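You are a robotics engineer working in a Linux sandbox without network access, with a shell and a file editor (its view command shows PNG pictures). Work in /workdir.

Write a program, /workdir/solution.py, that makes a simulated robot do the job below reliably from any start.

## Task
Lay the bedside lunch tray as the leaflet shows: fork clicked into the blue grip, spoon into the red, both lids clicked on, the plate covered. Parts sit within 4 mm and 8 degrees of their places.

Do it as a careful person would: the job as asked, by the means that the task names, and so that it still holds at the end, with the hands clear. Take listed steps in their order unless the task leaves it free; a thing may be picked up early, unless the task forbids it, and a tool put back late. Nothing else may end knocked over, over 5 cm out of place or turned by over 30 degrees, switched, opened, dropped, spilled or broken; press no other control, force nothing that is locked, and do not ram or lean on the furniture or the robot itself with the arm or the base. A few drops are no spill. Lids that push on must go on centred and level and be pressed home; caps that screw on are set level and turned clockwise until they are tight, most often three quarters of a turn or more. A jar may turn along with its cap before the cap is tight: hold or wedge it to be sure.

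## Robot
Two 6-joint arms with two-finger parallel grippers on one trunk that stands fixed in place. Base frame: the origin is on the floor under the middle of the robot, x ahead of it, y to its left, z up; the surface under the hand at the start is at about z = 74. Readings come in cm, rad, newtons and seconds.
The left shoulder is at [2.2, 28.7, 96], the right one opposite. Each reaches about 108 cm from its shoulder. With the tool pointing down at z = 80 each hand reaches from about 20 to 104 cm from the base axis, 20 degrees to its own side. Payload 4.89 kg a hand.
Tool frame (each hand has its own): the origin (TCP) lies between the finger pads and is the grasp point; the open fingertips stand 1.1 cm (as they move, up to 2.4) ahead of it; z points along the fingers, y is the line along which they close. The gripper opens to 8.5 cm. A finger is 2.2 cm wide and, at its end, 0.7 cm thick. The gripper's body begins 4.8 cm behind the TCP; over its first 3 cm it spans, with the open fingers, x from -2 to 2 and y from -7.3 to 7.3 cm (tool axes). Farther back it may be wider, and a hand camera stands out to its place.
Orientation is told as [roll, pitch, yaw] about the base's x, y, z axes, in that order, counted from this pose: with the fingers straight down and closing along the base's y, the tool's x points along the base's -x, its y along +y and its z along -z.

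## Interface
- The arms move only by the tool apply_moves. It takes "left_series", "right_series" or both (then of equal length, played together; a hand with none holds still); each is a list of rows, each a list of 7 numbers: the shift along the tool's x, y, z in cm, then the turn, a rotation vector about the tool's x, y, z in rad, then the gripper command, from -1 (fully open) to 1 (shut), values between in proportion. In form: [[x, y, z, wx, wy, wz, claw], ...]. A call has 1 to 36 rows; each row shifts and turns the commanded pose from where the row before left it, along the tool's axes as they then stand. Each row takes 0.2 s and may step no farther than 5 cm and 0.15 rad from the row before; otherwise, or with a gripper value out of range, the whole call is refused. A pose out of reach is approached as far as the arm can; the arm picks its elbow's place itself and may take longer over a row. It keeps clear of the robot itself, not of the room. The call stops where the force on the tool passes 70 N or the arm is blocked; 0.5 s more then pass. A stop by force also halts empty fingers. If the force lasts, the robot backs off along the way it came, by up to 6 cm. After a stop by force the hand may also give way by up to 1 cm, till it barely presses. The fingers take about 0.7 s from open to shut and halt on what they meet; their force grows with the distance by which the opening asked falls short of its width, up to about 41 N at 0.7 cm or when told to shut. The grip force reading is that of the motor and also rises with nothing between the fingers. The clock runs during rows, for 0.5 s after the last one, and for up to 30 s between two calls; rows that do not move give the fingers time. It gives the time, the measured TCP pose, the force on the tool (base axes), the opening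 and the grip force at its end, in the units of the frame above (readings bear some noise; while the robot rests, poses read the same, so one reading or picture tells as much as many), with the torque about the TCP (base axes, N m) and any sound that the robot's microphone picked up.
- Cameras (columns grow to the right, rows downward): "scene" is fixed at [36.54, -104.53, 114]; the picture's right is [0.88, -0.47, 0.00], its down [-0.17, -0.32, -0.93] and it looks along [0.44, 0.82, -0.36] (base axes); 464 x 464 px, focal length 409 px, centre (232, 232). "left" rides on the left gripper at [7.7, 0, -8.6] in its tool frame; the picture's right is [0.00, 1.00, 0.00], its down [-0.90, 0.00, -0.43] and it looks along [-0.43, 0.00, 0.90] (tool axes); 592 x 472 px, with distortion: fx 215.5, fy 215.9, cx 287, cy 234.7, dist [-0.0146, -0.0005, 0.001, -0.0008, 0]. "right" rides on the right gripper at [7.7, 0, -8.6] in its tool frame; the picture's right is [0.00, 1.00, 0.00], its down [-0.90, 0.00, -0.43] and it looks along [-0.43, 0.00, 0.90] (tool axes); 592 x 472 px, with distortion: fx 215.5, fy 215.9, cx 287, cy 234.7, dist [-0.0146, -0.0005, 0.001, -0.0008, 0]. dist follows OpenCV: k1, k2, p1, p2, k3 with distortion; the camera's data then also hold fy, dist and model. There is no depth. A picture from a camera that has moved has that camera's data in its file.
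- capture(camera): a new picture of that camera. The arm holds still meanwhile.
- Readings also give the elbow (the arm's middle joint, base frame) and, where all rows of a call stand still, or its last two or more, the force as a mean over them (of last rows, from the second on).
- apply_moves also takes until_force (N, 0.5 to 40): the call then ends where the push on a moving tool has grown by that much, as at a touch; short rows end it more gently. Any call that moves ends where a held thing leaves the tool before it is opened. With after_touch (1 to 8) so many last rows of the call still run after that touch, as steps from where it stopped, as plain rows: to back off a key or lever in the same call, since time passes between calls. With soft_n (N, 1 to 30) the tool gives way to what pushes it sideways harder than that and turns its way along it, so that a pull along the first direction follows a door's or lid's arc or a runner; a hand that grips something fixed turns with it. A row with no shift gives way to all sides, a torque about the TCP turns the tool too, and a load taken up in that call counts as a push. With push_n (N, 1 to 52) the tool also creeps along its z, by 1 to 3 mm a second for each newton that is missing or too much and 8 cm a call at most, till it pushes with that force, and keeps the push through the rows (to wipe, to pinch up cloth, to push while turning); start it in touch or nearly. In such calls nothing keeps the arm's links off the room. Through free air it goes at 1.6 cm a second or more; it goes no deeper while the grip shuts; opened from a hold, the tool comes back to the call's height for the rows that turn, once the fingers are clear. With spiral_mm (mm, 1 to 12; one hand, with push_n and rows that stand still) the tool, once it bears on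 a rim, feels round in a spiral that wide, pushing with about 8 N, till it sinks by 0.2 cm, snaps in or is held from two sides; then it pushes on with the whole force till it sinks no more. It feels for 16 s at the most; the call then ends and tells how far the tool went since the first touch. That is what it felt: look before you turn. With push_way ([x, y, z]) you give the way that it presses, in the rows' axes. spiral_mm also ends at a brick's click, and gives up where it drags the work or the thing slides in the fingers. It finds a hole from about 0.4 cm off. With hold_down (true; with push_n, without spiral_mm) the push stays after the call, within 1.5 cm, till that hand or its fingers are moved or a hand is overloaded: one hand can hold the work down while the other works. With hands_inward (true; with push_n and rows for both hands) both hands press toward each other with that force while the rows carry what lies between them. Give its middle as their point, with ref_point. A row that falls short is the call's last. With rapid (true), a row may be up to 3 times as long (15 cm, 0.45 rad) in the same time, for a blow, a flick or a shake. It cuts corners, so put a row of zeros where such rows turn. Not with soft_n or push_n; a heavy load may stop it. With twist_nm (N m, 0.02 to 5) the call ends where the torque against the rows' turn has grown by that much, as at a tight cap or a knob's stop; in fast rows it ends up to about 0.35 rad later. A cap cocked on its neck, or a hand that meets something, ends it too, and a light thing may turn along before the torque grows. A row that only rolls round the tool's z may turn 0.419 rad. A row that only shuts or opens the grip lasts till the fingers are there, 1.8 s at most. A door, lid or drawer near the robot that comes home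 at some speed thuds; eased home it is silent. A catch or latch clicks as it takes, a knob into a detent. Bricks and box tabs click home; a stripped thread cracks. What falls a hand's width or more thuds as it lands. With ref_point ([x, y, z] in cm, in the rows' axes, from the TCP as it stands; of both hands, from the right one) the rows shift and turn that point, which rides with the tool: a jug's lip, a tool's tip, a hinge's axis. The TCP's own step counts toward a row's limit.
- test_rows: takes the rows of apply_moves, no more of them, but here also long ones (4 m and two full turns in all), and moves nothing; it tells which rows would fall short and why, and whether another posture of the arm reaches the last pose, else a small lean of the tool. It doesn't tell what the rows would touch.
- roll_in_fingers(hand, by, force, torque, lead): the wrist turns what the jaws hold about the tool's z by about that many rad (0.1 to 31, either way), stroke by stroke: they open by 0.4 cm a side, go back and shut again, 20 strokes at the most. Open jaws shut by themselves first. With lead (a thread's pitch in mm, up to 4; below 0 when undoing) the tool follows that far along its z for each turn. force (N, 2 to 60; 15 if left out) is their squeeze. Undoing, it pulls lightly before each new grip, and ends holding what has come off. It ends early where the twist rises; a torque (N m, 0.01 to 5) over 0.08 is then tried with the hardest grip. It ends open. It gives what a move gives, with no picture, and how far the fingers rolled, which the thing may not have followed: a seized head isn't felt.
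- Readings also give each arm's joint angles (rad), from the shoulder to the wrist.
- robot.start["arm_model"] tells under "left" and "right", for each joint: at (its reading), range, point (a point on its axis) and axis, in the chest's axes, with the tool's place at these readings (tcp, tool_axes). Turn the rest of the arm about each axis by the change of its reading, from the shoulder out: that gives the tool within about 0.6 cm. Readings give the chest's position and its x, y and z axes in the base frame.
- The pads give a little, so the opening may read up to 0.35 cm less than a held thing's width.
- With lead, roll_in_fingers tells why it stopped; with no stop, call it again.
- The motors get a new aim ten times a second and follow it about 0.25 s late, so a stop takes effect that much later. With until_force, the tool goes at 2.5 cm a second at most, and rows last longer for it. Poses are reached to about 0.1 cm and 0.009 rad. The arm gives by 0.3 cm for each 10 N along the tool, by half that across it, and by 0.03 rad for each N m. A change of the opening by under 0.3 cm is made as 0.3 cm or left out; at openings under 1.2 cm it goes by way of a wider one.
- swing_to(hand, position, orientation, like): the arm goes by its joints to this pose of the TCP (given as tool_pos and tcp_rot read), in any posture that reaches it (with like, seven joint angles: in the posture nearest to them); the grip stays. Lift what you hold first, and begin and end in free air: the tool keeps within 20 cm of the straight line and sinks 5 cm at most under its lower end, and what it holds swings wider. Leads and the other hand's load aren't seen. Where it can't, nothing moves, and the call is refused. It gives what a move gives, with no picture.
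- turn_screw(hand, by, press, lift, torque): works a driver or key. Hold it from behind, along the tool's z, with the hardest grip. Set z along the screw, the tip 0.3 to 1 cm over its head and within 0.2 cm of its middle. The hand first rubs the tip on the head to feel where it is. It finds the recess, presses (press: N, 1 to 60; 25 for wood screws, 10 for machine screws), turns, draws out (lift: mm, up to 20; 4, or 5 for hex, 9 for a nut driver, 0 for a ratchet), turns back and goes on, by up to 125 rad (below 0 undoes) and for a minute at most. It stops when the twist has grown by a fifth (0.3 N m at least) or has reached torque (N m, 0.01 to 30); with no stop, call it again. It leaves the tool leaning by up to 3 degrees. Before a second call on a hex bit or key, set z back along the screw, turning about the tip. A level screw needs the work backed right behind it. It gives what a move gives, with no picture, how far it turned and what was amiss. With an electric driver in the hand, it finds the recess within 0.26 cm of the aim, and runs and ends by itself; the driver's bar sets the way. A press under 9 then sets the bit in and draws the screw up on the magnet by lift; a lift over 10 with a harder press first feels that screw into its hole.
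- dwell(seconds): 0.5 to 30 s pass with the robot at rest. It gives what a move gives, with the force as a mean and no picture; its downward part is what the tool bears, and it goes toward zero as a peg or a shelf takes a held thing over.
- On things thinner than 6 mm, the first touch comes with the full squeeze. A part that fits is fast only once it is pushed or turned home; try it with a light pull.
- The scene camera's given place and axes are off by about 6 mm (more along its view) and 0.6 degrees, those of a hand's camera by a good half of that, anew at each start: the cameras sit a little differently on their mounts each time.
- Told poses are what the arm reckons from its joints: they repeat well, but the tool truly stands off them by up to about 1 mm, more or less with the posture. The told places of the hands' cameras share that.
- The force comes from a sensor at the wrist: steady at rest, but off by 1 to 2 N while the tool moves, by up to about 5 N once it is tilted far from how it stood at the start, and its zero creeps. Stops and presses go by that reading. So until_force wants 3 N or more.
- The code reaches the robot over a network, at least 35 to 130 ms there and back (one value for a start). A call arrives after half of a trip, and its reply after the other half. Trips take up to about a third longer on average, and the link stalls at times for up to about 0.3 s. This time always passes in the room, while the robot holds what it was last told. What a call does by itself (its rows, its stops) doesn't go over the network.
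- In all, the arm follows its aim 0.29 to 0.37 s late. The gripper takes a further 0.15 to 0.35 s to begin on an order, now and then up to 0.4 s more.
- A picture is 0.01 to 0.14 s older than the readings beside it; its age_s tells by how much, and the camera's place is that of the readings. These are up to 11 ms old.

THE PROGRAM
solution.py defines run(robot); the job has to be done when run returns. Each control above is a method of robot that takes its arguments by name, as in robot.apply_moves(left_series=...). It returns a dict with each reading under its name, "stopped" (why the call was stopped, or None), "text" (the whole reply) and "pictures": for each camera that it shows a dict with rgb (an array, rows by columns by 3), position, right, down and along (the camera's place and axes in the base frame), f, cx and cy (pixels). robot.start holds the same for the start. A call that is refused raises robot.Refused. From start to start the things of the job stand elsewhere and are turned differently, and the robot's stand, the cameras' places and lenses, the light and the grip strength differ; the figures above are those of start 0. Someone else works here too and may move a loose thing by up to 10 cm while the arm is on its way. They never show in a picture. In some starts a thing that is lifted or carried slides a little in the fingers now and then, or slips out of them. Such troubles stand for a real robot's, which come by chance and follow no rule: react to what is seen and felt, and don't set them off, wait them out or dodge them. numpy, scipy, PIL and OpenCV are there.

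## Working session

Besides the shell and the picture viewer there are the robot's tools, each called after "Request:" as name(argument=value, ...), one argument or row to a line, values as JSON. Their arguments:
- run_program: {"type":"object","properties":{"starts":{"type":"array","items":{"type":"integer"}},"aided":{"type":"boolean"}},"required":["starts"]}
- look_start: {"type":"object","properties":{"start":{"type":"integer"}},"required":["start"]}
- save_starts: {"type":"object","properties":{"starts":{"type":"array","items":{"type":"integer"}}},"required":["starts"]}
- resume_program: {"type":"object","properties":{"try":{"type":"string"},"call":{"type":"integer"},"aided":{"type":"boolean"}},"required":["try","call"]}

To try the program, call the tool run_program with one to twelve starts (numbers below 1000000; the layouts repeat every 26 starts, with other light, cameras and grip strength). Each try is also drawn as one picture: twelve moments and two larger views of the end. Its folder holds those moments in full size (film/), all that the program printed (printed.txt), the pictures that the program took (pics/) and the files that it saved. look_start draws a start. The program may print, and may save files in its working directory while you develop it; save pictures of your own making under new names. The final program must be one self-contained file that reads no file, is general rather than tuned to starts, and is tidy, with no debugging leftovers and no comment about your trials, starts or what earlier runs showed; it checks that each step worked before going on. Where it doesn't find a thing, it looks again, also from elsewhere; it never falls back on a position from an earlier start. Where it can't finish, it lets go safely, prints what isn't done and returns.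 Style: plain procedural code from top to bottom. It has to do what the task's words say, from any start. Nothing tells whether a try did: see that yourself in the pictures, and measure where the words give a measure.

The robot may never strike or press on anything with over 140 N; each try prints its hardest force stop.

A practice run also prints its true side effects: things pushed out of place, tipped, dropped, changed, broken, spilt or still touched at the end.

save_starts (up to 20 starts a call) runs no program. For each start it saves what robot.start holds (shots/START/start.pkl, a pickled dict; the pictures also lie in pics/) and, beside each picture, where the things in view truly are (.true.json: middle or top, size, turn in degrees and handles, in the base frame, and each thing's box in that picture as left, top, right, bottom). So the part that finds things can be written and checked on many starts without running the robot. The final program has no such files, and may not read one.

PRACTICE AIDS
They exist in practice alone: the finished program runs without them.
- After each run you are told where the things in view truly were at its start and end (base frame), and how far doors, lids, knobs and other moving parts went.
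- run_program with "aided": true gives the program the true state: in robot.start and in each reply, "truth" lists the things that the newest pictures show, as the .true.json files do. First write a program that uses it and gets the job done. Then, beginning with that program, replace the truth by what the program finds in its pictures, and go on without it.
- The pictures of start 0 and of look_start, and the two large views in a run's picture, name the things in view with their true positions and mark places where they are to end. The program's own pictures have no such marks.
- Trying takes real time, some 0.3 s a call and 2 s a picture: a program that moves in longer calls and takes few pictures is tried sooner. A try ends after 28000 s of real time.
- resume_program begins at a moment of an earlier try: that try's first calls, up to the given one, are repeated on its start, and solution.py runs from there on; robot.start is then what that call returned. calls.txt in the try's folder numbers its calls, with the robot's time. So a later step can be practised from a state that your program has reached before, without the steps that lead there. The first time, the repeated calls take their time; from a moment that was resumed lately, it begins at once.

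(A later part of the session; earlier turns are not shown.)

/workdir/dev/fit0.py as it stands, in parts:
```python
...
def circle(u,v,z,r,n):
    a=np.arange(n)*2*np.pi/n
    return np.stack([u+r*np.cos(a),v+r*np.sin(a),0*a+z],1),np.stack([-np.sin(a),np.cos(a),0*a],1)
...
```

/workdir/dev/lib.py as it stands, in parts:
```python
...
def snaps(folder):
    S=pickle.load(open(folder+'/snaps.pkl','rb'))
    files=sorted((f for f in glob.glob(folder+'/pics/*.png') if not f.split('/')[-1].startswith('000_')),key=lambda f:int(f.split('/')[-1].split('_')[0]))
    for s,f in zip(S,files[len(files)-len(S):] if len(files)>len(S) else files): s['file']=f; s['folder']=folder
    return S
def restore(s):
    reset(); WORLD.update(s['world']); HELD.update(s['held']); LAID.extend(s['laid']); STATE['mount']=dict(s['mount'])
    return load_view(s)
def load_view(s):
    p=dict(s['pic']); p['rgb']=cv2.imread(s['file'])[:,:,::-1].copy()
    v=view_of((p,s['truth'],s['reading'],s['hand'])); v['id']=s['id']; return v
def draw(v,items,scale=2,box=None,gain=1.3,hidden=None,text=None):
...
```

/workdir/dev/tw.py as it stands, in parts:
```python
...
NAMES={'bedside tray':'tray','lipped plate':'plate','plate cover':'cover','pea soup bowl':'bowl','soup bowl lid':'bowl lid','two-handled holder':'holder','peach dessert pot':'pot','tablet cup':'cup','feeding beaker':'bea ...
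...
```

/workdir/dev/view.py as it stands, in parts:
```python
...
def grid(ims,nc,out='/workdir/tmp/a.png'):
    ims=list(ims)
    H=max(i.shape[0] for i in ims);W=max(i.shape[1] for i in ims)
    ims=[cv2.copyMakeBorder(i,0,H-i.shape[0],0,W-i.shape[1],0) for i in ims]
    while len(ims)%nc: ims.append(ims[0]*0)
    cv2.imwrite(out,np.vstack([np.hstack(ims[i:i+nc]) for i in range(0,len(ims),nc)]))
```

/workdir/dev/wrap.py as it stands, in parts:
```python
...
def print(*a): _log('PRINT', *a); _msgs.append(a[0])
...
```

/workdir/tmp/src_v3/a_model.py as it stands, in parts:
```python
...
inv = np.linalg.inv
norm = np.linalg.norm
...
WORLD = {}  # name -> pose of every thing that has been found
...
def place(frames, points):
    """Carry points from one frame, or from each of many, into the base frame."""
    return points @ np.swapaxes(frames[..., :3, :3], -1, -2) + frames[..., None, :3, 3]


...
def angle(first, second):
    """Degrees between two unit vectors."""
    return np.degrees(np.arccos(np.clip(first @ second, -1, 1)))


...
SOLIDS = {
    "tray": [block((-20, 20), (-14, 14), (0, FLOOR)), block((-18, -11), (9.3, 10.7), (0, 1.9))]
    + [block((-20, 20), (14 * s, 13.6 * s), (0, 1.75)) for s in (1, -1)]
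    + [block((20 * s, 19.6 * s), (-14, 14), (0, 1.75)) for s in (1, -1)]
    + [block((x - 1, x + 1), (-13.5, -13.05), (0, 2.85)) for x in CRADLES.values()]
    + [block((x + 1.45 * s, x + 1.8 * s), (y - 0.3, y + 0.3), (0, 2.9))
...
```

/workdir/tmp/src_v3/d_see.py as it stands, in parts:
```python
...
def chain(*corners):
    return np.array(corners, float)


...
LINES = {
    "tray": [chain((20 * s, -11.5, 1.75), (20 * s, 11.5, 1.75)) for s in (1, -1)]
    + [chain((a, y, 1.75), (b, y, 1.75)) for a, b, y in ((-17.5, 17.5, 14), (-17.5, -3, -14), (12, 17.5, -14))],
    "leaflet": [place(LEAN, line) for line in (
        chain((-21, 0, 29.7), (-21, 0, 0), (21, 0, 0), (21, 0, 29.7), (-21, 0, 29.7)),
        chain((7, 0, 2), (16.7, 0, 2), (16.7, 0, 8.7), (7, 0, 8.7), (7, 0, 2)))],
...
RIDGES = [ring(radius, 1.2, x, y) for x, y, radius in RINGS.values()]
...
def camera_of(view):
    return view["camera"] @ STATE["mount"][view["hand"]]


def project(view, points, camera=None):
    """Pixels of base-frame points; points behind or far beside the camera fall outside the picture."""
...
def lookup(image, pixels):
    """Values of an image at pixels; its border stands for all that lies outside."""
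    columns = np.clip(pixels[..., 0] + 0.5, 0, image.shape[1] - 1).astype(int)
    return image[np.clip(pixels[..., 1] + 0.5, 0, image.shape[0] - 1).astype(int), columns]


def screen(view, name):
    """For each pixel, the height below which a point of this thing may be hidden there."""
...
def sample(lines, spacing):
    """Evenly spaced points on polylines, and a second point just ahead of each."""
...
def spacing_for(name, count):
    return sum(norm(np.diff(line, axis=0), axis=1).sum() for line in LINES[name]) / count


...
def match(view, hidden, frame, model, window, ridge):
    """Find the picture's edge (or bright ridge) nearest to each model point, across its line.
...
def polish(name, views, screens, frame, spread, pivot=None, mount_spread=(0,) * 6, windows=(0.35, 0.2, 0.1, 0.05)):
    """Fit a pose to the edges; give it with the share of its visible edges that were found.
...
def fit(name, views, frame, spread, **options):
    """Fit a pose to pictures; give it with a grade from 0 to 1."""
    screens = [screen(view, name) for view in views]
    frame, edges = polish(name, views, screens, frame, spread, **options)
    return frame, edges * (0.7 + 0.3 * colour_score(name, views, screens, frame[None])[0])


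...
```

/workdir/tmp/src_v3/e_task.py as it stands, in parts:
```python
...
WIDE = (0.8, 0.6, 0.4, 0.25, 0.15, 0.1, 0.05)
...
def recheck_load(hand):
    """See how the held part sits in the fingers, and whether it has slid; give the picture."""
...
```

```bash
cd /workdir; grep -E "= (survey|inspect)" runs/022_start1{11,14,18,19,20,22}/log.txt | cut -c10-150; grep -E "= (survey|inspect)" runs/022_start121/log.txt | head -12 | cut -c1-150; awk '$1>1200 && $1<1346' runs/022_start121/log.txt | grep -vE "= (fit|find|gone)" | cut -c1-170 | head -80
```

```text
start111/log.txt: 105.8  = survey  -> None ERR tray [ 0.07 -0.06 -0.05] tilt 0/0 yaw -89/-89.0 84s
start111/log.txt: 365.4  = inspect  -> None ERR tray [ 0.04 -0.1  -0.05] tilt 0/0 yaw -89/-89.0 
start111/log.txt: 818.6  = inspect  -> None ERR tray [-0.24 -0.11 -0.05] tilt 0/0 yaw -89/-89.0 
start114/log.txt: 101.0  = survey  -> None ERR tray [-0.04 -0.12 -0.05] tilt 0/0 yaw -87/-87.0 79s
start114/log.txt: 359.8  = inspect  -> None ERR tray [-0.06 -0.11 -0.05] tilt 0/0 yaw -87/-87.0 
start114/log.txt: 932.5  = inspect  -> None ERR tray [-0.38 -0.11 -0.05] tilt 0/0 yaw -86/-87.0 
start118/log.txt: 103.9  = survey  -> None ERR tray [ 0.03  0.02 -0.05] tilt 0/0 yaw 96/95.0 79s
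start118/log.txt: 387.7  = inspect  -> None ERR tray [-0.02  0.08 -0.05] tilt 0/0 yaw 96/95.0 
start118/log.txt: 581.5    = inspect  -> None ERR tray [-0.02  0.07 -0.05] tilt 0/0 yaw 96/95.0 
start118/log.txt: 996.8  = inspect  -> None ERR tray [ 0.01  0.05 -0.05] tilt 0/0 yaw 96/95.0 
start119/log.txt:  87.3  = survey  -> None ERR tray [-0.01 -0.08 -0.05] tilt 0/0 yaw -89/-89.0 76s
start119/log.txt: 350.0  = inspect  -> None ERR tray [-0.01 -0.07 -0.05] tilt 0/0 yaw -89/-89.0 
start119/log.txt: 834.8  = inspect  -> None ERR tray [-0.05 -0.07 -0.05] tilt 0/0 yaw -89/-89.0 
start120/log.txt: 100.0  = survey  -> None ERR tray [ 0.11  0.03 -0.05] tilt 0/0 yaw -89/-89.0 70s
start120/log.txt: 351.8  = inspect  -> None ERR tray [ 0.14  0.1  -0.05] tilt 0/0 yaw -89/-89.0 
start120/log.txt: 846.3  = inspect  -> None ERR tray [ 0.08  0.19 -0.05] tilt 0/0 yaw -89/-89.0 
start122/log.txt: 101.9  = survey  -> None ERR tray [ 0.01  0.02 -0.05] tilt 0/0 yaw -91/-91.0 70s
start122/log.txt: 364.0  = inspect  -> None ERR tray [-0.02  0.06 -0.05] tilt 0/0 yaw -91/-91.0 
start122/log.txt: 763.1    = inspect  -> None ERR tray [-0.05  0.06 -0.05] tilt 0/0 yaw -91/-91.0 
start122/log.txt: 989.3  = inspect  -> None ERR tray [-0.23  0.09 -0.05] tilt 0/0 yaw -92/-91.0 
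  99.5  = survey  -> None ERR tray [-0.04 -0.1  -0.05] tilt 0/0 yaw -89/-89.0 83s
 345.6  = inspect  -> None ERR tray [ 0.02 -0.14 -0.05] tilt 0/0 yaw -89/-89.0 
 619.7    = inspect  -> None ERR tray [ 0.   -0.17 -0.05] tilt 0/0 yaw -89/-89.0 
 809.9    = inspect  -> None ERR tray [-0.25 -0.33 -0.05] tilt 0/0 yaw -88/-89.0 
 928.5    = inspect  -> None ERR tray [-0.28 -0.35 -0.05] tilt 0/0 yaw -88/-89.0 
1041.0    = inspect  -> None ERR tray [-0.28 -0.32 -0.05] tilt 0/0 yaw -88/-89.0 
1157.5    = inspect  -> None ERR tray [-0.27 -0.32 -0.05] tilt 0/0 yaw -88/-89.0 
1319.4    = inspect  -> None ERR tray [-0.27 -0.34 -0.05] tilt 0/0 yaw -88/-89.0 
1404.6    = inspect  -> None ERR tray [-0.25 -0.32 -0.05] tilt 0/0 yaw -88/-89.0 
1491.8    = inspect  -> None ERR tray [-0.19 -0.28 -0.05] tilt 0/0 yaw -88/-89.0 
1583.2    = inspect  -> None ERR tray [-0.25 -0.32 -0.05] tilt 0/0 yaw -88/-89.0 
1672.6    = inspect  -> None ERR tray [-0.26 -0.33 -0.05] tilt 0/0 yaw -88/-89.0 
1201.1      .699 l 2  [74.09 16.04 82.28] F [-0.6 -0.8  1.8] w 6.05 g 16.6   
1202.1      .700 l 2  [74.04 15.91 82.37] F [-0.5 -0.8  2. ] w 6.05 g 16.7   
1203.2      .701 l 13 until=3 [74.02 15.97 81.55] F [-0.7 -0.4  2.6] w 6.05 g 16.4  the force on the tool changed by as much as w 
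1205.0      .702 l 3  [73.99 15.97 83.  ] F [-0.8 -1.   1.2] w 6.05 g 16.5   
1206.3        photo 703 left recheck_load:
1206.3      = recheck_load (left) -> v703 ERR card [ 0.44 -0.09 -0.41] tilt 3/6 yaw -88/-85.0 
1206.3      .704 l 2  [74.22 15.81 82.36] F [-1.  -0.5  1.4] w 6.05 g 16.3   
1207.5      .705 l 13 until=3 [74.35 15.81 81.58] F [-0.7 -0.2  1.8] w 6.05 g 17.0  the force on the tool changed by as much as w 
1209.3      .706 l 3  [74.31 15.77 83.01] F [-0.6 -0.7  1.2] w 6.05 g 17.2   
1210.5        photo 707 left recheck_load:
1210.5      = recheck_load (left) -> v707 ERR card [ 0.38 -0.11 -0.44] tilt 0/3 yaw -88/-86.0 
1210.5      .708 l 2  [74.18 16.17 82.39] F [-0.3 -0.8  1.7] w 6.05 g 16.6   
1211.7      .709 l 2  [74.25 16.23 82.37] F [-0.7 -0.8  1.5] w 6.05 g 16.6   
1212.8      .710 l 13 until=3 [74.23 16.23 81.56] F [-0.5 -0.4  1.5] w 6.05 g 16.2  the force on the tool changed by as much as w 
1214.7      .711 l 3  [74.32 16.17 83.07] F [-0.6 -0.3  0.8] w 6.05 g 16.4   
1216.0        photo 712 left recheck_load:
1216.0      = recheck_load (left) -> v712 ERR card [ 0.38 -0.12 -0.38] tilt 0/2 yaw -88/-86.0 
1216.0      .713 l 2  [74.57 16.04 82.29] F [-0.7 -0.5  1.6] w 6.05 g 16.6   
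1217.1      .714 l 2  [74.48 15.98 82.31] F [-0.5 -0.2  1.4] w 6.05 g 16.5   
1218.2      .715 l 2  [74.57 16.04 82.42] F [-0.6 -0.6  1.1] w 6.05 g 16.8   
1219.2      .716 l 13 until=3 [74.55 16.   81.53] F [-1.1 -0.4  1.6] w 6.05 g 16.1  the force on the tool changed by as much as w 
1221.2      .717 l 3  [74.51 16.09 83.05] F [-0.8 -0.5  0.7] w 6.05 g 16.2   
1222.4        photo 718 left recheck_load:
1222.4      = recheck_load (left) -> v718 ERR card [ 0.34 -0.11 -0.4 ] tilt 1/3 yaw -89/-87.0 
1222.4      .719 l 2  [73.99 15.94 82.31] F [-0.8 -0.7  1.6] w 6.05 g 16.8   
1223.6      .720 l 12 until=3 [74.01 15.92 81.54] F [-0.6 -0.3  2.1] w 5.98 g 16.2  the force on the tool changed by as much as w 
1225.4      .721 l 3  [73.95 16.01 83.02] F [-0.6 -0.3  0.9] w 5.98 g 16.4   
1226.7        photo 722 left recheck_load:
1226.7      = recheck_load (left) -> v722 ERR card [ 0.46 -0.06 -0.42] tilt 0/3 yaw -88/-86.0 
1226.7      .723 l 2  [74.48 15.7  82.3 ] F [-1.4 -0.5  1.5] w 5.98 g 15.9   
1227.9      .724 l 2  [74.56 15.73 82.36] F [-0.9 -0.6  1.1] w 5.98 g 16.1   
1228.9      .725 l 2  [74.44 15.79 82.4 ] F [-0.7 -0.3  1.4] w 5.98 g 16.1   
1230.0      .726 l 13 until=3 [74.48 15.82 81.52] F [-0.7 -0.4  2.1] w 5.98 g 15.5  the force on the tool changed by as much as w 
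1231.9      .727 l 3  [74.46 15.68 83.06] F [-0.6 -0.6  1. ] w 5.98 g 16.3   
1233.1        photo 728 left recheck_load:
1233.1      = recheck_load (left) -> v728 ERR card [ 0.44 -0.08 -0.38] tilt 1/3 yaw -88/-86.0 
1233.1      .729 l 2  [74.02 16.26 82.33] F [-0.4 -0.7  1.7] w 5.98 g 15.9   
1234.3      .730 l 12 until=3 [74.03 16.26 81.52] F [-0.9 -0.4  1.9] w 5.98 g 16.7  the force on the tool changed by as much as w 
1236.2      .731 l 3  [73.96 16.22 83.  ] F [-0.5 -0.5  1.4] w 5.98 g 16.3   
1237.5        photo 732 left recheck_load:
1237.5      = recheck_load (left) -> v732 ERR card [ 0.5  -0.07 -0.43] tilt 0/3 yaw -88/-86.0 
1237.5      .733 l 2  [73.93 15.75 82.37] F [-0.8 -0.1  1.9] w 5.98 g 16.8   
1238.7      .734 l 2  [74.02 15.71 82.32] F [-0.9 -0.5  1.6] w 5.98 g 16.3   
1239.7      .735 l 12 until=3 [74.05 15.71 81.49] F [-0.7 -0.6  2.4] w 5.98 g 16.5  the force on the tool changed by as much as w 
1241.6      .736 l 3  [73.91 15.76 83.08] F [-0.7 -0.5  0.8] w 5.98 g 16.6   
1242.8        photo 737 left recheck_load:
1242.8      = recheck_load (left) -> v737 ERR card [ 0.39 -0.01 -0.36] tilt 0/2 yaw -88/-86.0 
1242.8      .738 l 2  [74.48 16.25 82.28] F [-1.2 -0.6  1.3] w 5.98 g 16.6   
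1244.0      .739 l 2  [74.51 16.23 82.39] F [-1.  -0.6  1.4] w 5.98 g 16.0   
1245.1      .740 l 13 until=3 [74.54 16.23 81.53] F [-1.1 -0.4  1.9] w 5.98 g 16.1  the force on the tool changed by as much as w 
1247.1      .741 l 3  [74.42 16.26 82.98] F [-0.9 -0.6  1. ] w 5.98 g 16.3   
1248.3        photo 742 left recheck_load:
1248.3      = recheck_load (left) -> v742 ERR card [ 0.43 -0.13 -0.46] tilt 0/3 yaw -88/-86.0 
1248.3      .743 l 2  [74.23 15.92 82.39] F [-0.6 -0.7  1.6] w 5.98 g 15.9   
1249.5      .744 l 2  [74.18 16.04 82.38] F [-0.4 -0.6  1.7] w 5.98 g 16.3   
1250.6      .745 l 2  [74.2  15.94 82.29] F [-0.8 -0.1  1.6] w 5.98 g 16.3   
1251.6      .746 l 12 until=3 [74.26 15.92 81.51] F [-0.6 -0.3  1.7] w 5.98 g 16.0  the force on the tool changed by as much as w 
1253.4      .747 l 2  [74.26 15.92 81.51] F [-0.6 -0.5  1.5] w 6.83 g 0.1   
1254.8      .748 l 5  [73.78 15.94 85.24] F [-0.8 -0.4  1. ] w 6.83 g 0.1   
1256.5      .749 l 2  [73.77 15.94 85.24] F [-1.2 -0.5  1.2] w 7.63 g 0.1   
1257.9      .750 l 3  [73.4  15.9  88.89] F [-1.1 -0.7  1.2] w 7.63 g 0.0   
1259.2    photo 751 left lay:card
1259.2    = recheck (card) -> 3.24 ERR card [ 0.07 -0.38  3.18] tilt 0/90 yaw -90/-85.0 
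1259.2    = misplaced (card) -> 7.92  
1259.2  ! lay RuntimeError('the card is not quite in its place')
1259.2  PRINT 1259 s: the card is not quite in its place
1259.2  > lay (card, 2)
1259.2    > search (card)
1259.2      .752 l 2  [73.41 15.9  88.88] F [-0.8 -0.8  1.4] w 8.5 g 0.1   
1260.8      .753 l 4  [67.2  15.51 95.01] F [-1.8 -0.7  1.2] w 8.5 g 0.2   
1262.4      photo 754 left look_at:
1262.4      .755 l 12  [70.65 20.1  94.94] F [-1.6 -0.9  0.8] w 8.5 g 0.0   
1265.5      photo 756 left look_at:
1265.5      .757 l 23  [70.68 10.96 94.91] F [ 0.6 -0.3  0.6] w 8.5 g 0.0   
1270.9      photo 758 left look_at:
1270.9      .759 l 33  [74.2  17.5  95.33] F [ 0.1 -0.7  0. ] w 8.5 g 0.0   
1278.3      photo 760 left look_at:
1278.3      .761 l 22  [71.59 15.7  87.2 ] F [-1.5 -0.1  2.3] w 8.5 g 0.0   
1287.0      photo 762 left look_at:
1287.0      .763 l 13  [71.77 16.03 87.05] F [-1.4 -0.7  1.2] w 8.5 g 0.1   
```

```bash
cd /workdir/dev; cat > t_ld.py <<'EOF'
"""python t_ld.py run:id,id ... : redo recheck_load and draw"""
from lib import *
TN={v:k for k,v in tw.NAMES.items()}; TN.update({'blue grip':'weighted grip','red grip':'weighted grip'})
def centre(n,f):
    P=np.concatenate(SOLIDS[n]); return place(f,(P.min(0)+P.max(0))[None]/2)[0]
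ims=[]
for a in sys.argv[1:]:
    d,ids=a.split(':'); S={s['id']:s for s in snaps('../runs/'+d)}
    for i in map(int,ids.split(',')):
        s=S[i]; v=restore(s); n=s['held'][s['hand']][0]; b=WORLD[n]; recheck_load(s['hand']); f=WORLD[n]
        t=min([t for t in s['truth'] if t['name']==TN[n]],key=lambda t:norm(t['centre']-centre(n,f)))
        print(d,i,n,'before',(centre(n,b)-t['centre']).round(2),'after',(centre(n,f)-t['centre']).round(2),'tilt %.0f %.0f/%d'%(angle(b[:3,2],(0,0,1)),angle(f[:3,2],(0,0,1)),t['tilt']),'g %.2f'%fit(n,[v],f,(.01,)*6)[1])
        ims.append(draw(v,[(n,f)],2,380,text='%s %d'%(d[-7:],i)))
grid(ims,3)
EOF
grep -E "recheck_load \(left\) -> .* card" ../runs/022_start121/log.txt | head -8 | cut -c1-140; python t_ld.py 022_start118:239,241,253 022_start121:$(grep -E "recheck_load \(left\) -> .* card" ../runs/022_start121/log.txt | sed -n '3,4p;7p' | sed 's/.*-> v\([0-9]*\).*/\1/' | paste -sd,)
```

```text
 445.8    = recheck_load (left) -> v239 ERR card [-0.06 -0.13 -0.02] tilt 1/0 yaw -76/-75.0 
 448.1      = recheck_load (left) -> v241 ERR card [-0.07 -0.05  0.04] tilt 1/2 yaw -90/-88.0 
 453.2      = recheck_load (left) -> v246 ERR card [-0.06 -0.13  0.06] tilt 1/1 yaw -89/-88.0 
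1183.0    = recheck_load (left) -> v681 ERR card [ 0.05 -0.1   0.18] tilt 7/2 yaw -90/-89.0 
1184.7      = recheck_load (left) -> v683 ERR card [ 0.14 -0.09 -0.44] tilt 14/7 yaw -89/-87.0 
1189.4      = recheck_load (left) -> v687 ERR card [ 0.27 -0.06 -0.42] tilt 1/7 yaw -88/-85.0 
1193.7      = recheck_load (left) -> v691 ERR card [ 0.36 -0.08 -0.4 ] tilt 1/6 yaw -88/-85.0 
1199.9      = recheck_load (left) -> v697 ERR card [ 0.32 -0.06 -0.42] tilt 1/5 yaw -88/-85.0 
022_start118 239 card before [-0.02  0.04  0.01] after [-0.16 -0.02  0.01] tilt 0 0/0 g 0.65
022_start118 241 card before [-0.14 -0.    0.03] after [ 0.1   0.03 -0.41] tilt 0 6/0 g 0.74
022_start118 253 card before [-0.12 -0.11 -0.49] after [-0.27 -0.18 -0.52] tilt 0 6/16 g 0.58
022_start121 246 card before [-0.07 -0.12  0.06] after [-0.06 -0.13  0.06] tilt 0 1/1 g 0.59
022_start121 681 card before [-0.01 -0.06  1.47] after [ 0.05 -0.1   0.18] tilt 0 7/2 g 0.61
022_start121 691 card before [ 0.35 -0.09 -0.4 ] after [ 0.36 -0.08 -0.4 ] tilt 0 1/6 g 0.69
```

View /workdir/tmp/a.png

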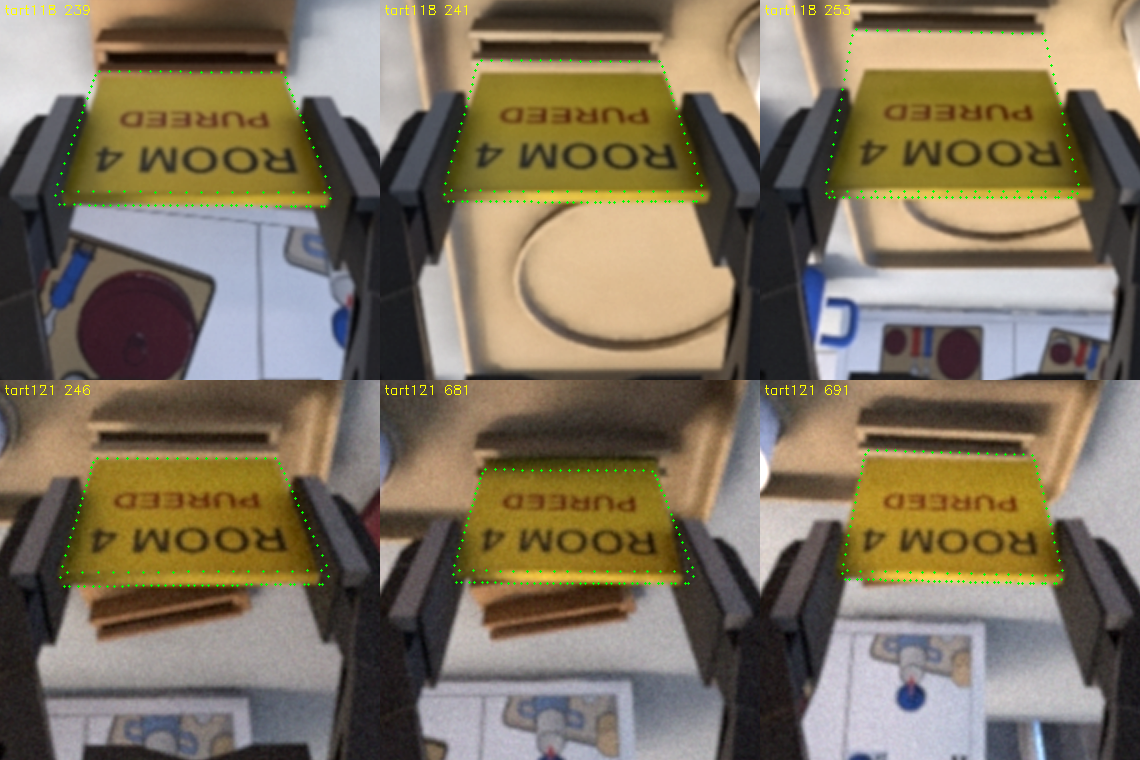

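```bash
cd /workdir/dev; cat > t_tray.py <<'EOF'
from lib import *
d='../runs/'+sys.argv[1]; S=snaps(d)[-4:]; restore(S[0]); V=[load_view(s) for s in S]
t=[t for s in S for t in s['truth'] if t['name']=='bedside tray'][0]; f0=WORLD['tray']
f,g=fit('tray',V,f0,(0.5, 0.5, 0, 0, 0, 0.03), windows=WIDE); print(f0[:2,3]-t['centre'][:2],f[:2,3]-t['centre'][:2],g)
ims=[]
for v in V:
    hid=screen(v,'tray'); im=draw(v,[],2,hidden=hid)
    for model,r,c in((sample(LINES['tray'],spacing_for('tray',90)),False,(0,255,0)),(sample(RIDGES,.6),True,(255,0,255))):
        P,found,across,w,off=match(v,hid,f0,model,.3,r)
        for p,q,ww in zip(project(v,place(f0,P)),found,w):
            cv2.circle(im,tuple((p*2+.5).round().astype(int)),1,c,-1)
            if ww>.3: cv2.circle(im,tuple((q*2+.5).round().astype(int)),1,(0,0,255),-1)
    ims.append(im[:760,92:1092])
grid(ims[:int(sys.argv[2])],2)
EOF
python t_tray.py 022_start114 2
```

```text
[-0.4 -0.2] [-0.378 -0.114] 0.5325783777988896
```

View /workdir/tmp/a.png

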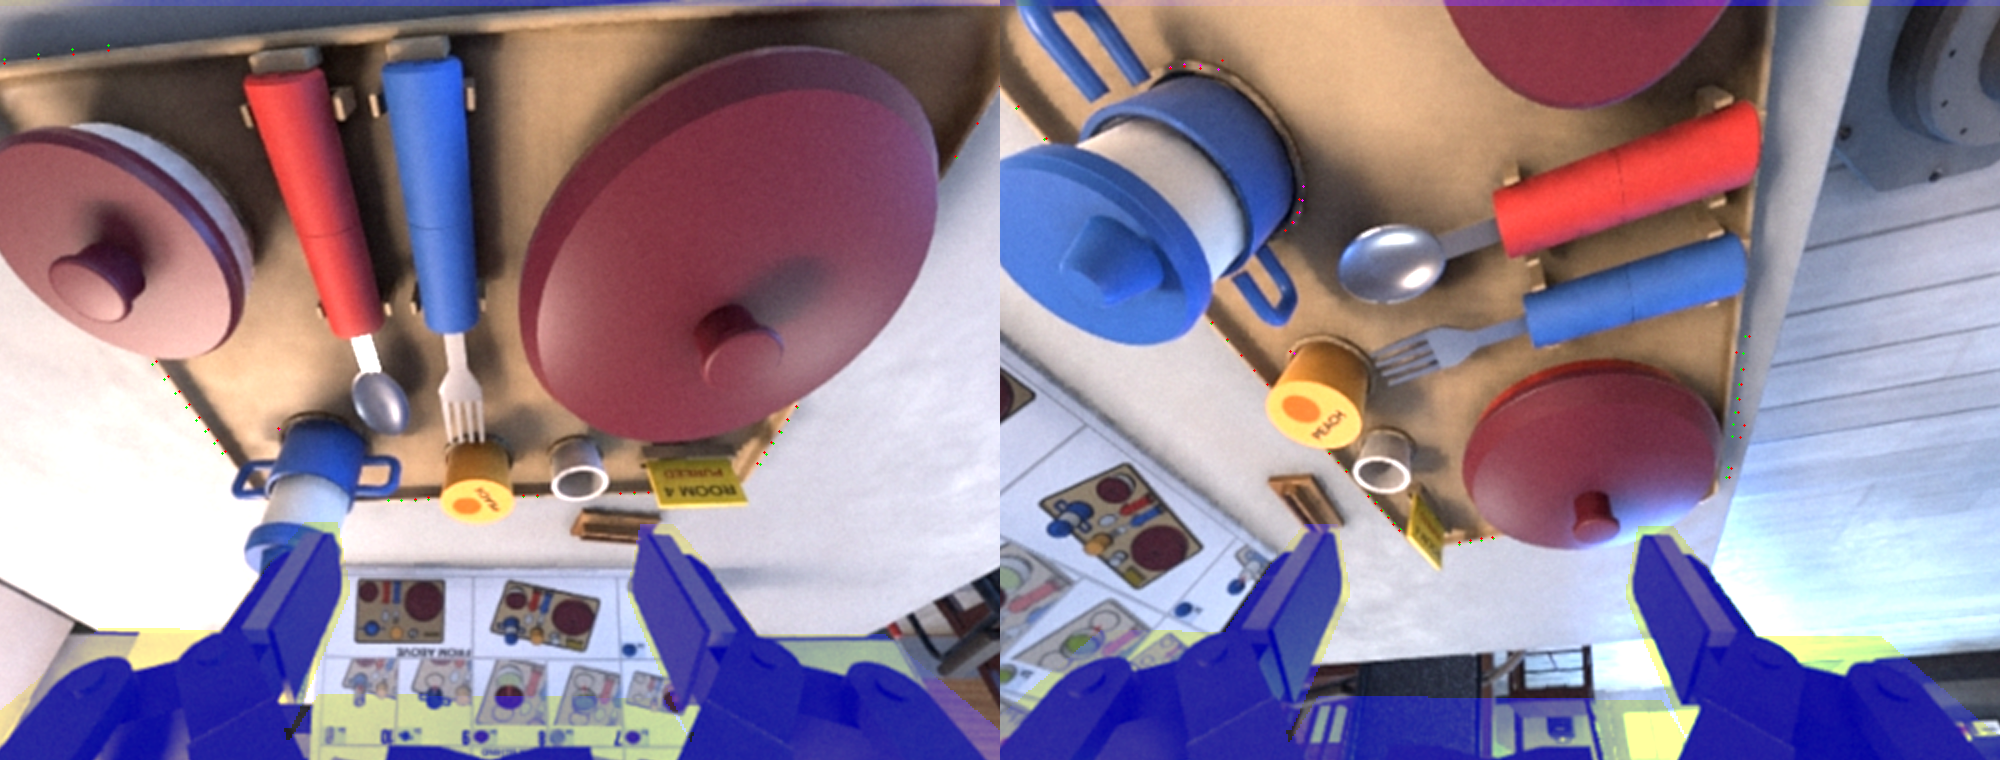

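```bash
cd /workdir/dev; cat > t_rim.py <<'EOF'
from lib import *
R=[]
rim=LINES['tray']
for d in ['022_start111','022_start114','022_start118','022_start119','022_start120','022_start122','021_start3','021_start5']:
    S=snaps('../runs/'+d); t=[t for s in S[:16] for t in s['truth'] if t['name']=='bedside tray'][0]
    restore(S[17]); F=WORLD['tray']
    for s in S[8:16]:
        v=load_view(s); hid=screen(v,'tray')
        LINES['tray']=[chain((0,0,-50),(0,40,-50))]; f,g=polish('tray',[v],[hid],F,(.3,.3,0,0,0,.005),windows=(.3,.2,.1,.05)); LINES['tray']=rim
        eye=(inv(f)@camera_of(v))[:3,3]
        # profile of tan across the rim
        for line in rim:
            P=sample([line],2.)[0]; ax=0 if line[0,0]==line[1,0] else 1; sg=np.sign(line[0,ax])
            for p in P:
                o=np.arange(-1.2,1.2,.02); Q=np.tile(p,(len(o),1)); Q[:,ax]+=sg*o; W=place(f,Q); uv=project(v,W).astype(np.float32)
                if (lookup(hid,uv)>74.5).any() or norm(uv[0]-uv[-1])<14: continue
                tone=cv2.remap(v['tone'],uv[None],None,cv2.INTER_LINEAR)[0]; sat=gaussian_filter1d(tone[:,1]/(tone[:,0]+20),3); 
                k=np.diff(sat)[10:-10].argmin()+10; gr=np.abs(np.diff(gaussian_filter1d(tone[:,0],3)))[10:-10].argmax()+10
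                R.append((ax,sg*(p[ax]-eye[ax])/(eye[2]-1.75),o[k]+.01,o[gr]+.01))
R=np.array(R)
for ax in(0,1):
    for lo in np.arange(-1,1.6,.2):
        m=(R[:,0]==ax)&(R[:,1]>lo)&(R[:,1]<lo+.2)
        if m.sum()>10: print('uv'[ax],'slope %.1f n%d colour edge %.2f (%.2f..%.2f) bright edge %.2f (%.2f..%.2f)'%(lo+.1,m.sum(),*np.percentile(R[m,2],(50,25,75)),*np.percentile(R[m,3],(50,25,75))))
EOF
python t_rim.py
```

```text
u slope 0.7 n39 colour edge -0.03 (-0.06..-0.01) bright edge -0.07 (-0.32..-0.03)
u slope 0.9 n300 colour edge -0.07 (-0.11..-0.01) bright edge -0.33 (-0.39..-0.09)
v slope 0.3 n21 colour edge 0.03 (0.01..0.03) bright edge -0.03 (-0.03..-0.01)
v slope 0.5 n360 colour edge -0.01 (-0.03..0.01) bright edge -0.33 (-0.35..-0.29)
v slope 0.7 n140 colour edge -0.03 (-0.07..-0.01) bright edge -0.11 (-0.39..-0.07)
v slope 0.9 n243 colour edge -0.05 (-0.14..-0.03) bright edge -0.37 (-0.41..-0.33)
v slope 1.1 n81 colour edge -0.07 (-0.15..-0.03) bright edge -0.35 (-0.37..-0.33)
```

```bash
cd /workdir; awk '$1>1322 && $1<1346 || $1>1590 && $1<1610' runs/022_start121/log.txt | grep -vE "= (fit|find|gone)" | cut -c1-170 | grep -vE "look_at" | tail -42; echo; awk '$1>2195 && $1<2215' runs/022_start121/log.txt | grep -vE "= (fit|find|gone)" | cut -c1-190; echo; awk '$1>594 && $1<604' runs/022_start118/log.txt | grep -vE "= (fit|find|gone)" | cut -c1-170
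```

```text
1325.1    = plan (card) -> (left, <0.00 1.77 7.26|90 30 180>, 0.30, <74.94 15.99 74.70|92 0 0>)  
1325.1    > take (card, f)
1325.1      = plan (card) -> (left, <0.00 2.11 1.63|90 -80 0>, 0.30, <73.91 27.55 74.20|168 0 90>)  
1325.1      .778 l 12  [ 76.76  21.73 101.7 ] F [ 0.1 -0.5  0.6] w 8.5 g 0.1   
1329.3      .780 l 2  [ 76.75  21.75 101.7 ] F [-0.2 -0.5  0.8] w 7.63 g 0.1   
1331.0      .781 l 7  [73.27 15.5  84.47] F [0.5 0.  0.3] w 7.63 g 0.0   
1333.1      photo 782 left take:card
1333.1      = recheck (card) -> 0.06 ERR card [ 0.02 -0.17 -0.02] tilt 90/90 yaw -85/-85.0 
1333.1      .783 l 2  [73.22 15.61 82.87] F [ 0.8 -0.4  0.9] w 7.63 g 0.0   
1334.5      .784 l 2  [73.22 15.58 82.98] F [ 0.9 -0.4  0.5] w 7.63 g 0.0   
1335.5      photo 785 left take:card
1335.5      = recheck (card) -> 0.05 ERR card [ 0.05 -0.18 -0.02] tilt 90/90 yaw -85/-85.0 
1335.5      .786 l 11 until=4 [72.63 15.79 76.71] F [ 0.8 -0.2  0.9] w 7.63 g 0.2   
1339.1      .787 l 2  [72.7  15.72 76.74] F [ 0.7 -0.3  0.4] w 7.63 g 0.1   
1340.2      .788 l 2  [72.7  15.66 77.04] F [ 1.2 -0.6  0.8] w 5.71 g 0.5  the held thing left the tool; the commanded p 
1342.6    = take  -> (left, <73.91 27.55 74.20|168 0 90>)  
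1342.6    .789 l 4  [72.7  15.68 79.45] F [ 1.1  0.  -0.7] w 5.71 g 0.1   
1344.0  ! lay RuntimeError('the card fell from the fingers')
1344.0  PRINT 1344 s: the card fell from the fingers
1344.0  > lay (card, 3)
1344.0    > search (card)
1344.0      .790 l 2  [72.7  15.68 79.45] F [ 0.9  0.  -0.5] w 8.5 g 0.0   
1345.7      .791 l 9  [67.13 15.75 94.97] F [-1.2 -0.9  1.6] w 8.5 g 0.0   
1592.5      .898 l 2  [ 77.17  20.93 101.51] F [-0.2 -0.9  0.6] w 7.59 g 0.1   
1594.2      .899 l 17  [75.7  36.52 81.79] F [-1.8 -0.2 -0.4] w 7.59 g 0.1   
1598.3      photo 900 left take:card
1598.3      = recheck (card) -> 0.16 ERR card [ 0.02 -0.31 -0.05] tilt 91/90 yaw 172/172.0 
1598.3      .901 l 2  [75.72 35.82 80.63] F [-1.8  0.  -0.1] w 7.59 g 0.2   
1599.7      .902 l 2  [75.63 35.8  80.64] F [-1.5  0.1 -0.2] w 7.59 g 0.0   
1600.7      .903 l 2  [75.66 35.66 80.63] F [-1.7 -0.1 -0.5] w 7.59 g 0.0   
1601.8      photo 904 left take:card
1601.8      = recheck (card) -> 0.02 ERR card [ 0.01 -0.31 -0.05] tilt 91/90 yaw 172/172.0 
1601.8      .905 l 9 until=4 [75.33 33.03 75.92] F [-1.9 -0.2 -0.3] w 7.59 g 0.1   
1605.2      .906 l 2  [75.26 33.11 75.93] F [-2.  -0.2 -0.4] w 7.59 g 0.1   
1606.2      .907 l 2  [75.29 33.16 75.99] F [-1.   0.4  1.5] w 5.71 g 0.6   
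1607.7    = take  -> (left, <74.98 15.99 74.70|92 0 0>)  
1607.7    .908 l 4  [75.23 33.15 78.45] F [-1.8 -0.5 -0.4] w 5.71 g 0.0   
1609.1  ! lay RuntimeError('the card fell from the fingers')
1609.1  PRINT 1609 s: the card fell from the fingers
1609.1  > lay (card, 6)
1609.1    > search (card)
1609.1      .909 l 2  [75.23 33.14 78.45] F [-2.  -0.6 -0.5] w 8.5 g 0.1   

2198.0      photo 1229 right take:holder
2198.0      = recheck (holder) -> 0.07 ERR holder [-0.04 -0.13  0.  ] tilt 0/0 yaw 99/-81.0 
2198.0      .1230 r 2  [ 69.13 -33.84  84.11] F [-1.  -0.8  0.3] w 7.66 g 0.1   
2199.5      photo 1231 right take:holder
2199.5      = recheck (holder) -> 0.01 ERR holder [-0.05 -0.12  0.  ] tilt 0/0 yaw 99/-81.0 
2199.5      .1232 r 10 until=4 [ 69.15 -33.81  78.13] F [-0.2 -0.7  0.8] w 7.66 g 0.0   
2203.0      .1233 r 2  [ 69.14 -33.8   78.14] F [-0.7  0.   0.1] w 7.66 g 0.2   
2204.0      .1234 r 2  [ 69.13 -33.8   78.16] F [-1.  -0.3 -0.1] w 5.81 g 29.7   
2206.1    = take  -> (right, <73.63 -11.07 74.70|92 0 0>)  
2206.1    .1235 r 4  [ 69.16 -33.85  80.66] F [-1.  -1.1 -1.1] w 5.81 g 29.6   
2207.5      photo 1236 right recheck_load:
2207.5    = recheck_load (right) -> v1236 ERR holder [-0.1  -0.05 -0.  ] tilt 1/0 yaw 99/-81.0 
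2207.5    > put (right, <73.63 -11.07 74.70|92 0 0>, 0.50)
2207.5      .1237 r 14  [ 73.76 -10.8   81.82] F [-3.8  3.4 19.4] w 5.77 g 29.2   
2211.3        photo 1238 right recheck_load:
2211.3      = recheck_load (right) -> v1238 ERR holder [-0.19  2.19 -0.64] tilt 0/93 yaw 91/131.0 
2211.3      .1239 r 2  [ 73.75 -10.8   81.8 ] F [-11.7   6.5  57.1] w 5.77 g 29.0   
2212.5      .1240 r 2  [ 73.94 -10.73  81.85] F [ 0.  -1.3  7. ] w 5.77 g 28.4  the force on the tool passed its limit at 93  
2213.4    ! put RuntimeError('the right hand was stopped')
2213.4  ! lay RuntimeError('the right hand was stopped')
2213.4  PRINT 2213 s: the right hand was stopped
2213.4  > lay (holder, 1)
2213.4    > put_back (right)
2213.4      .1241 r 14  [ 69.15 -33.91  80.04] F [-0.6 -0.2  2.9] w 5.77 g 27.9   

 594.5      photo 294 right take:card
 594.5      = recheck (card) -> 0.09 ERR card [-0.03  0.03  0.01] tilt 88/90 yaw -83/-83.0 
 594.5      .295 r 2  [ 50.83 -10.9   83.48] F [ 1.5 -2.7 -1.2] w 7.63 g 0.1   
 595.9      photo 296 right take:card
 595.9      = recheck (card) -> 0.04 ERR card [-0.04  0.04  0.01] tilt 88/90 yaw -83/-83.0 
 595.9      .297 r 11 until=4 [ 52.32 -10.75  77.53] F [ 1.6 -2.5 -1.2] w 7.63 g 0.0   
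 599.5      .298 r 2  [ 52.2  -10.77  77.53] F [ 1.5 -2.2 -1.3] w 7.63 g 0.1   
 600.7      .299 r 2  [ 52.21 -10.77  77.54] F [ 1.9 -2.4 -1.3] w 6.0 g 18.4   
 602.4    = take  -> (right, <54.12 -10.63 74.70|-84 0 0>)  
 602.4    .300 r 4  [ 52.16 -10.78  80.01] F [ 1.2 -2.1 -1.4] w 6.0 g 18.6   
```

```bash
cd /workdir/dev; python t_ld.py 022_start121:1236,1238; python - <<'EOF'
from lib import *
S={s['id']:s for s in snaps('../runs/022_start121')}
for i in (1236,1238): print([ (t['name'],t['centre'],t['tilt'],t['yaw']) for t in S[i]['truth'] if 'holder' in t['name'] or 'tray' in t['name']])
EOF
grep -n "^1237\|^ *1237" ../runs/022_start121/calls.txt | cut -c1-300
```

```text
022_start121 1236 holder before [-0.04 -0.05 -0.  ] after [-0.1  -0.05 -0.  ] tilt 0 1/0 g 0.63
022_start121 1238 holder before [-0.19  2.19 -0.64] after [-0.19  2.19 -0.64] tilt 0 0/93 g 0.15
[('bedside tray', [65.7, 1.5, 75.5], 0, -89.0), ('two-handled holder', [69.2, -33.8, 79.0], 0, -81.0)]
[('bedside tray', [65.7, 1.5, 75.5], 0, -89.0), ('two-handled holder', [73.9, -13.0, 80.8], 93, 131.0)]
1237:1237 2211.3 s apply_moves
```

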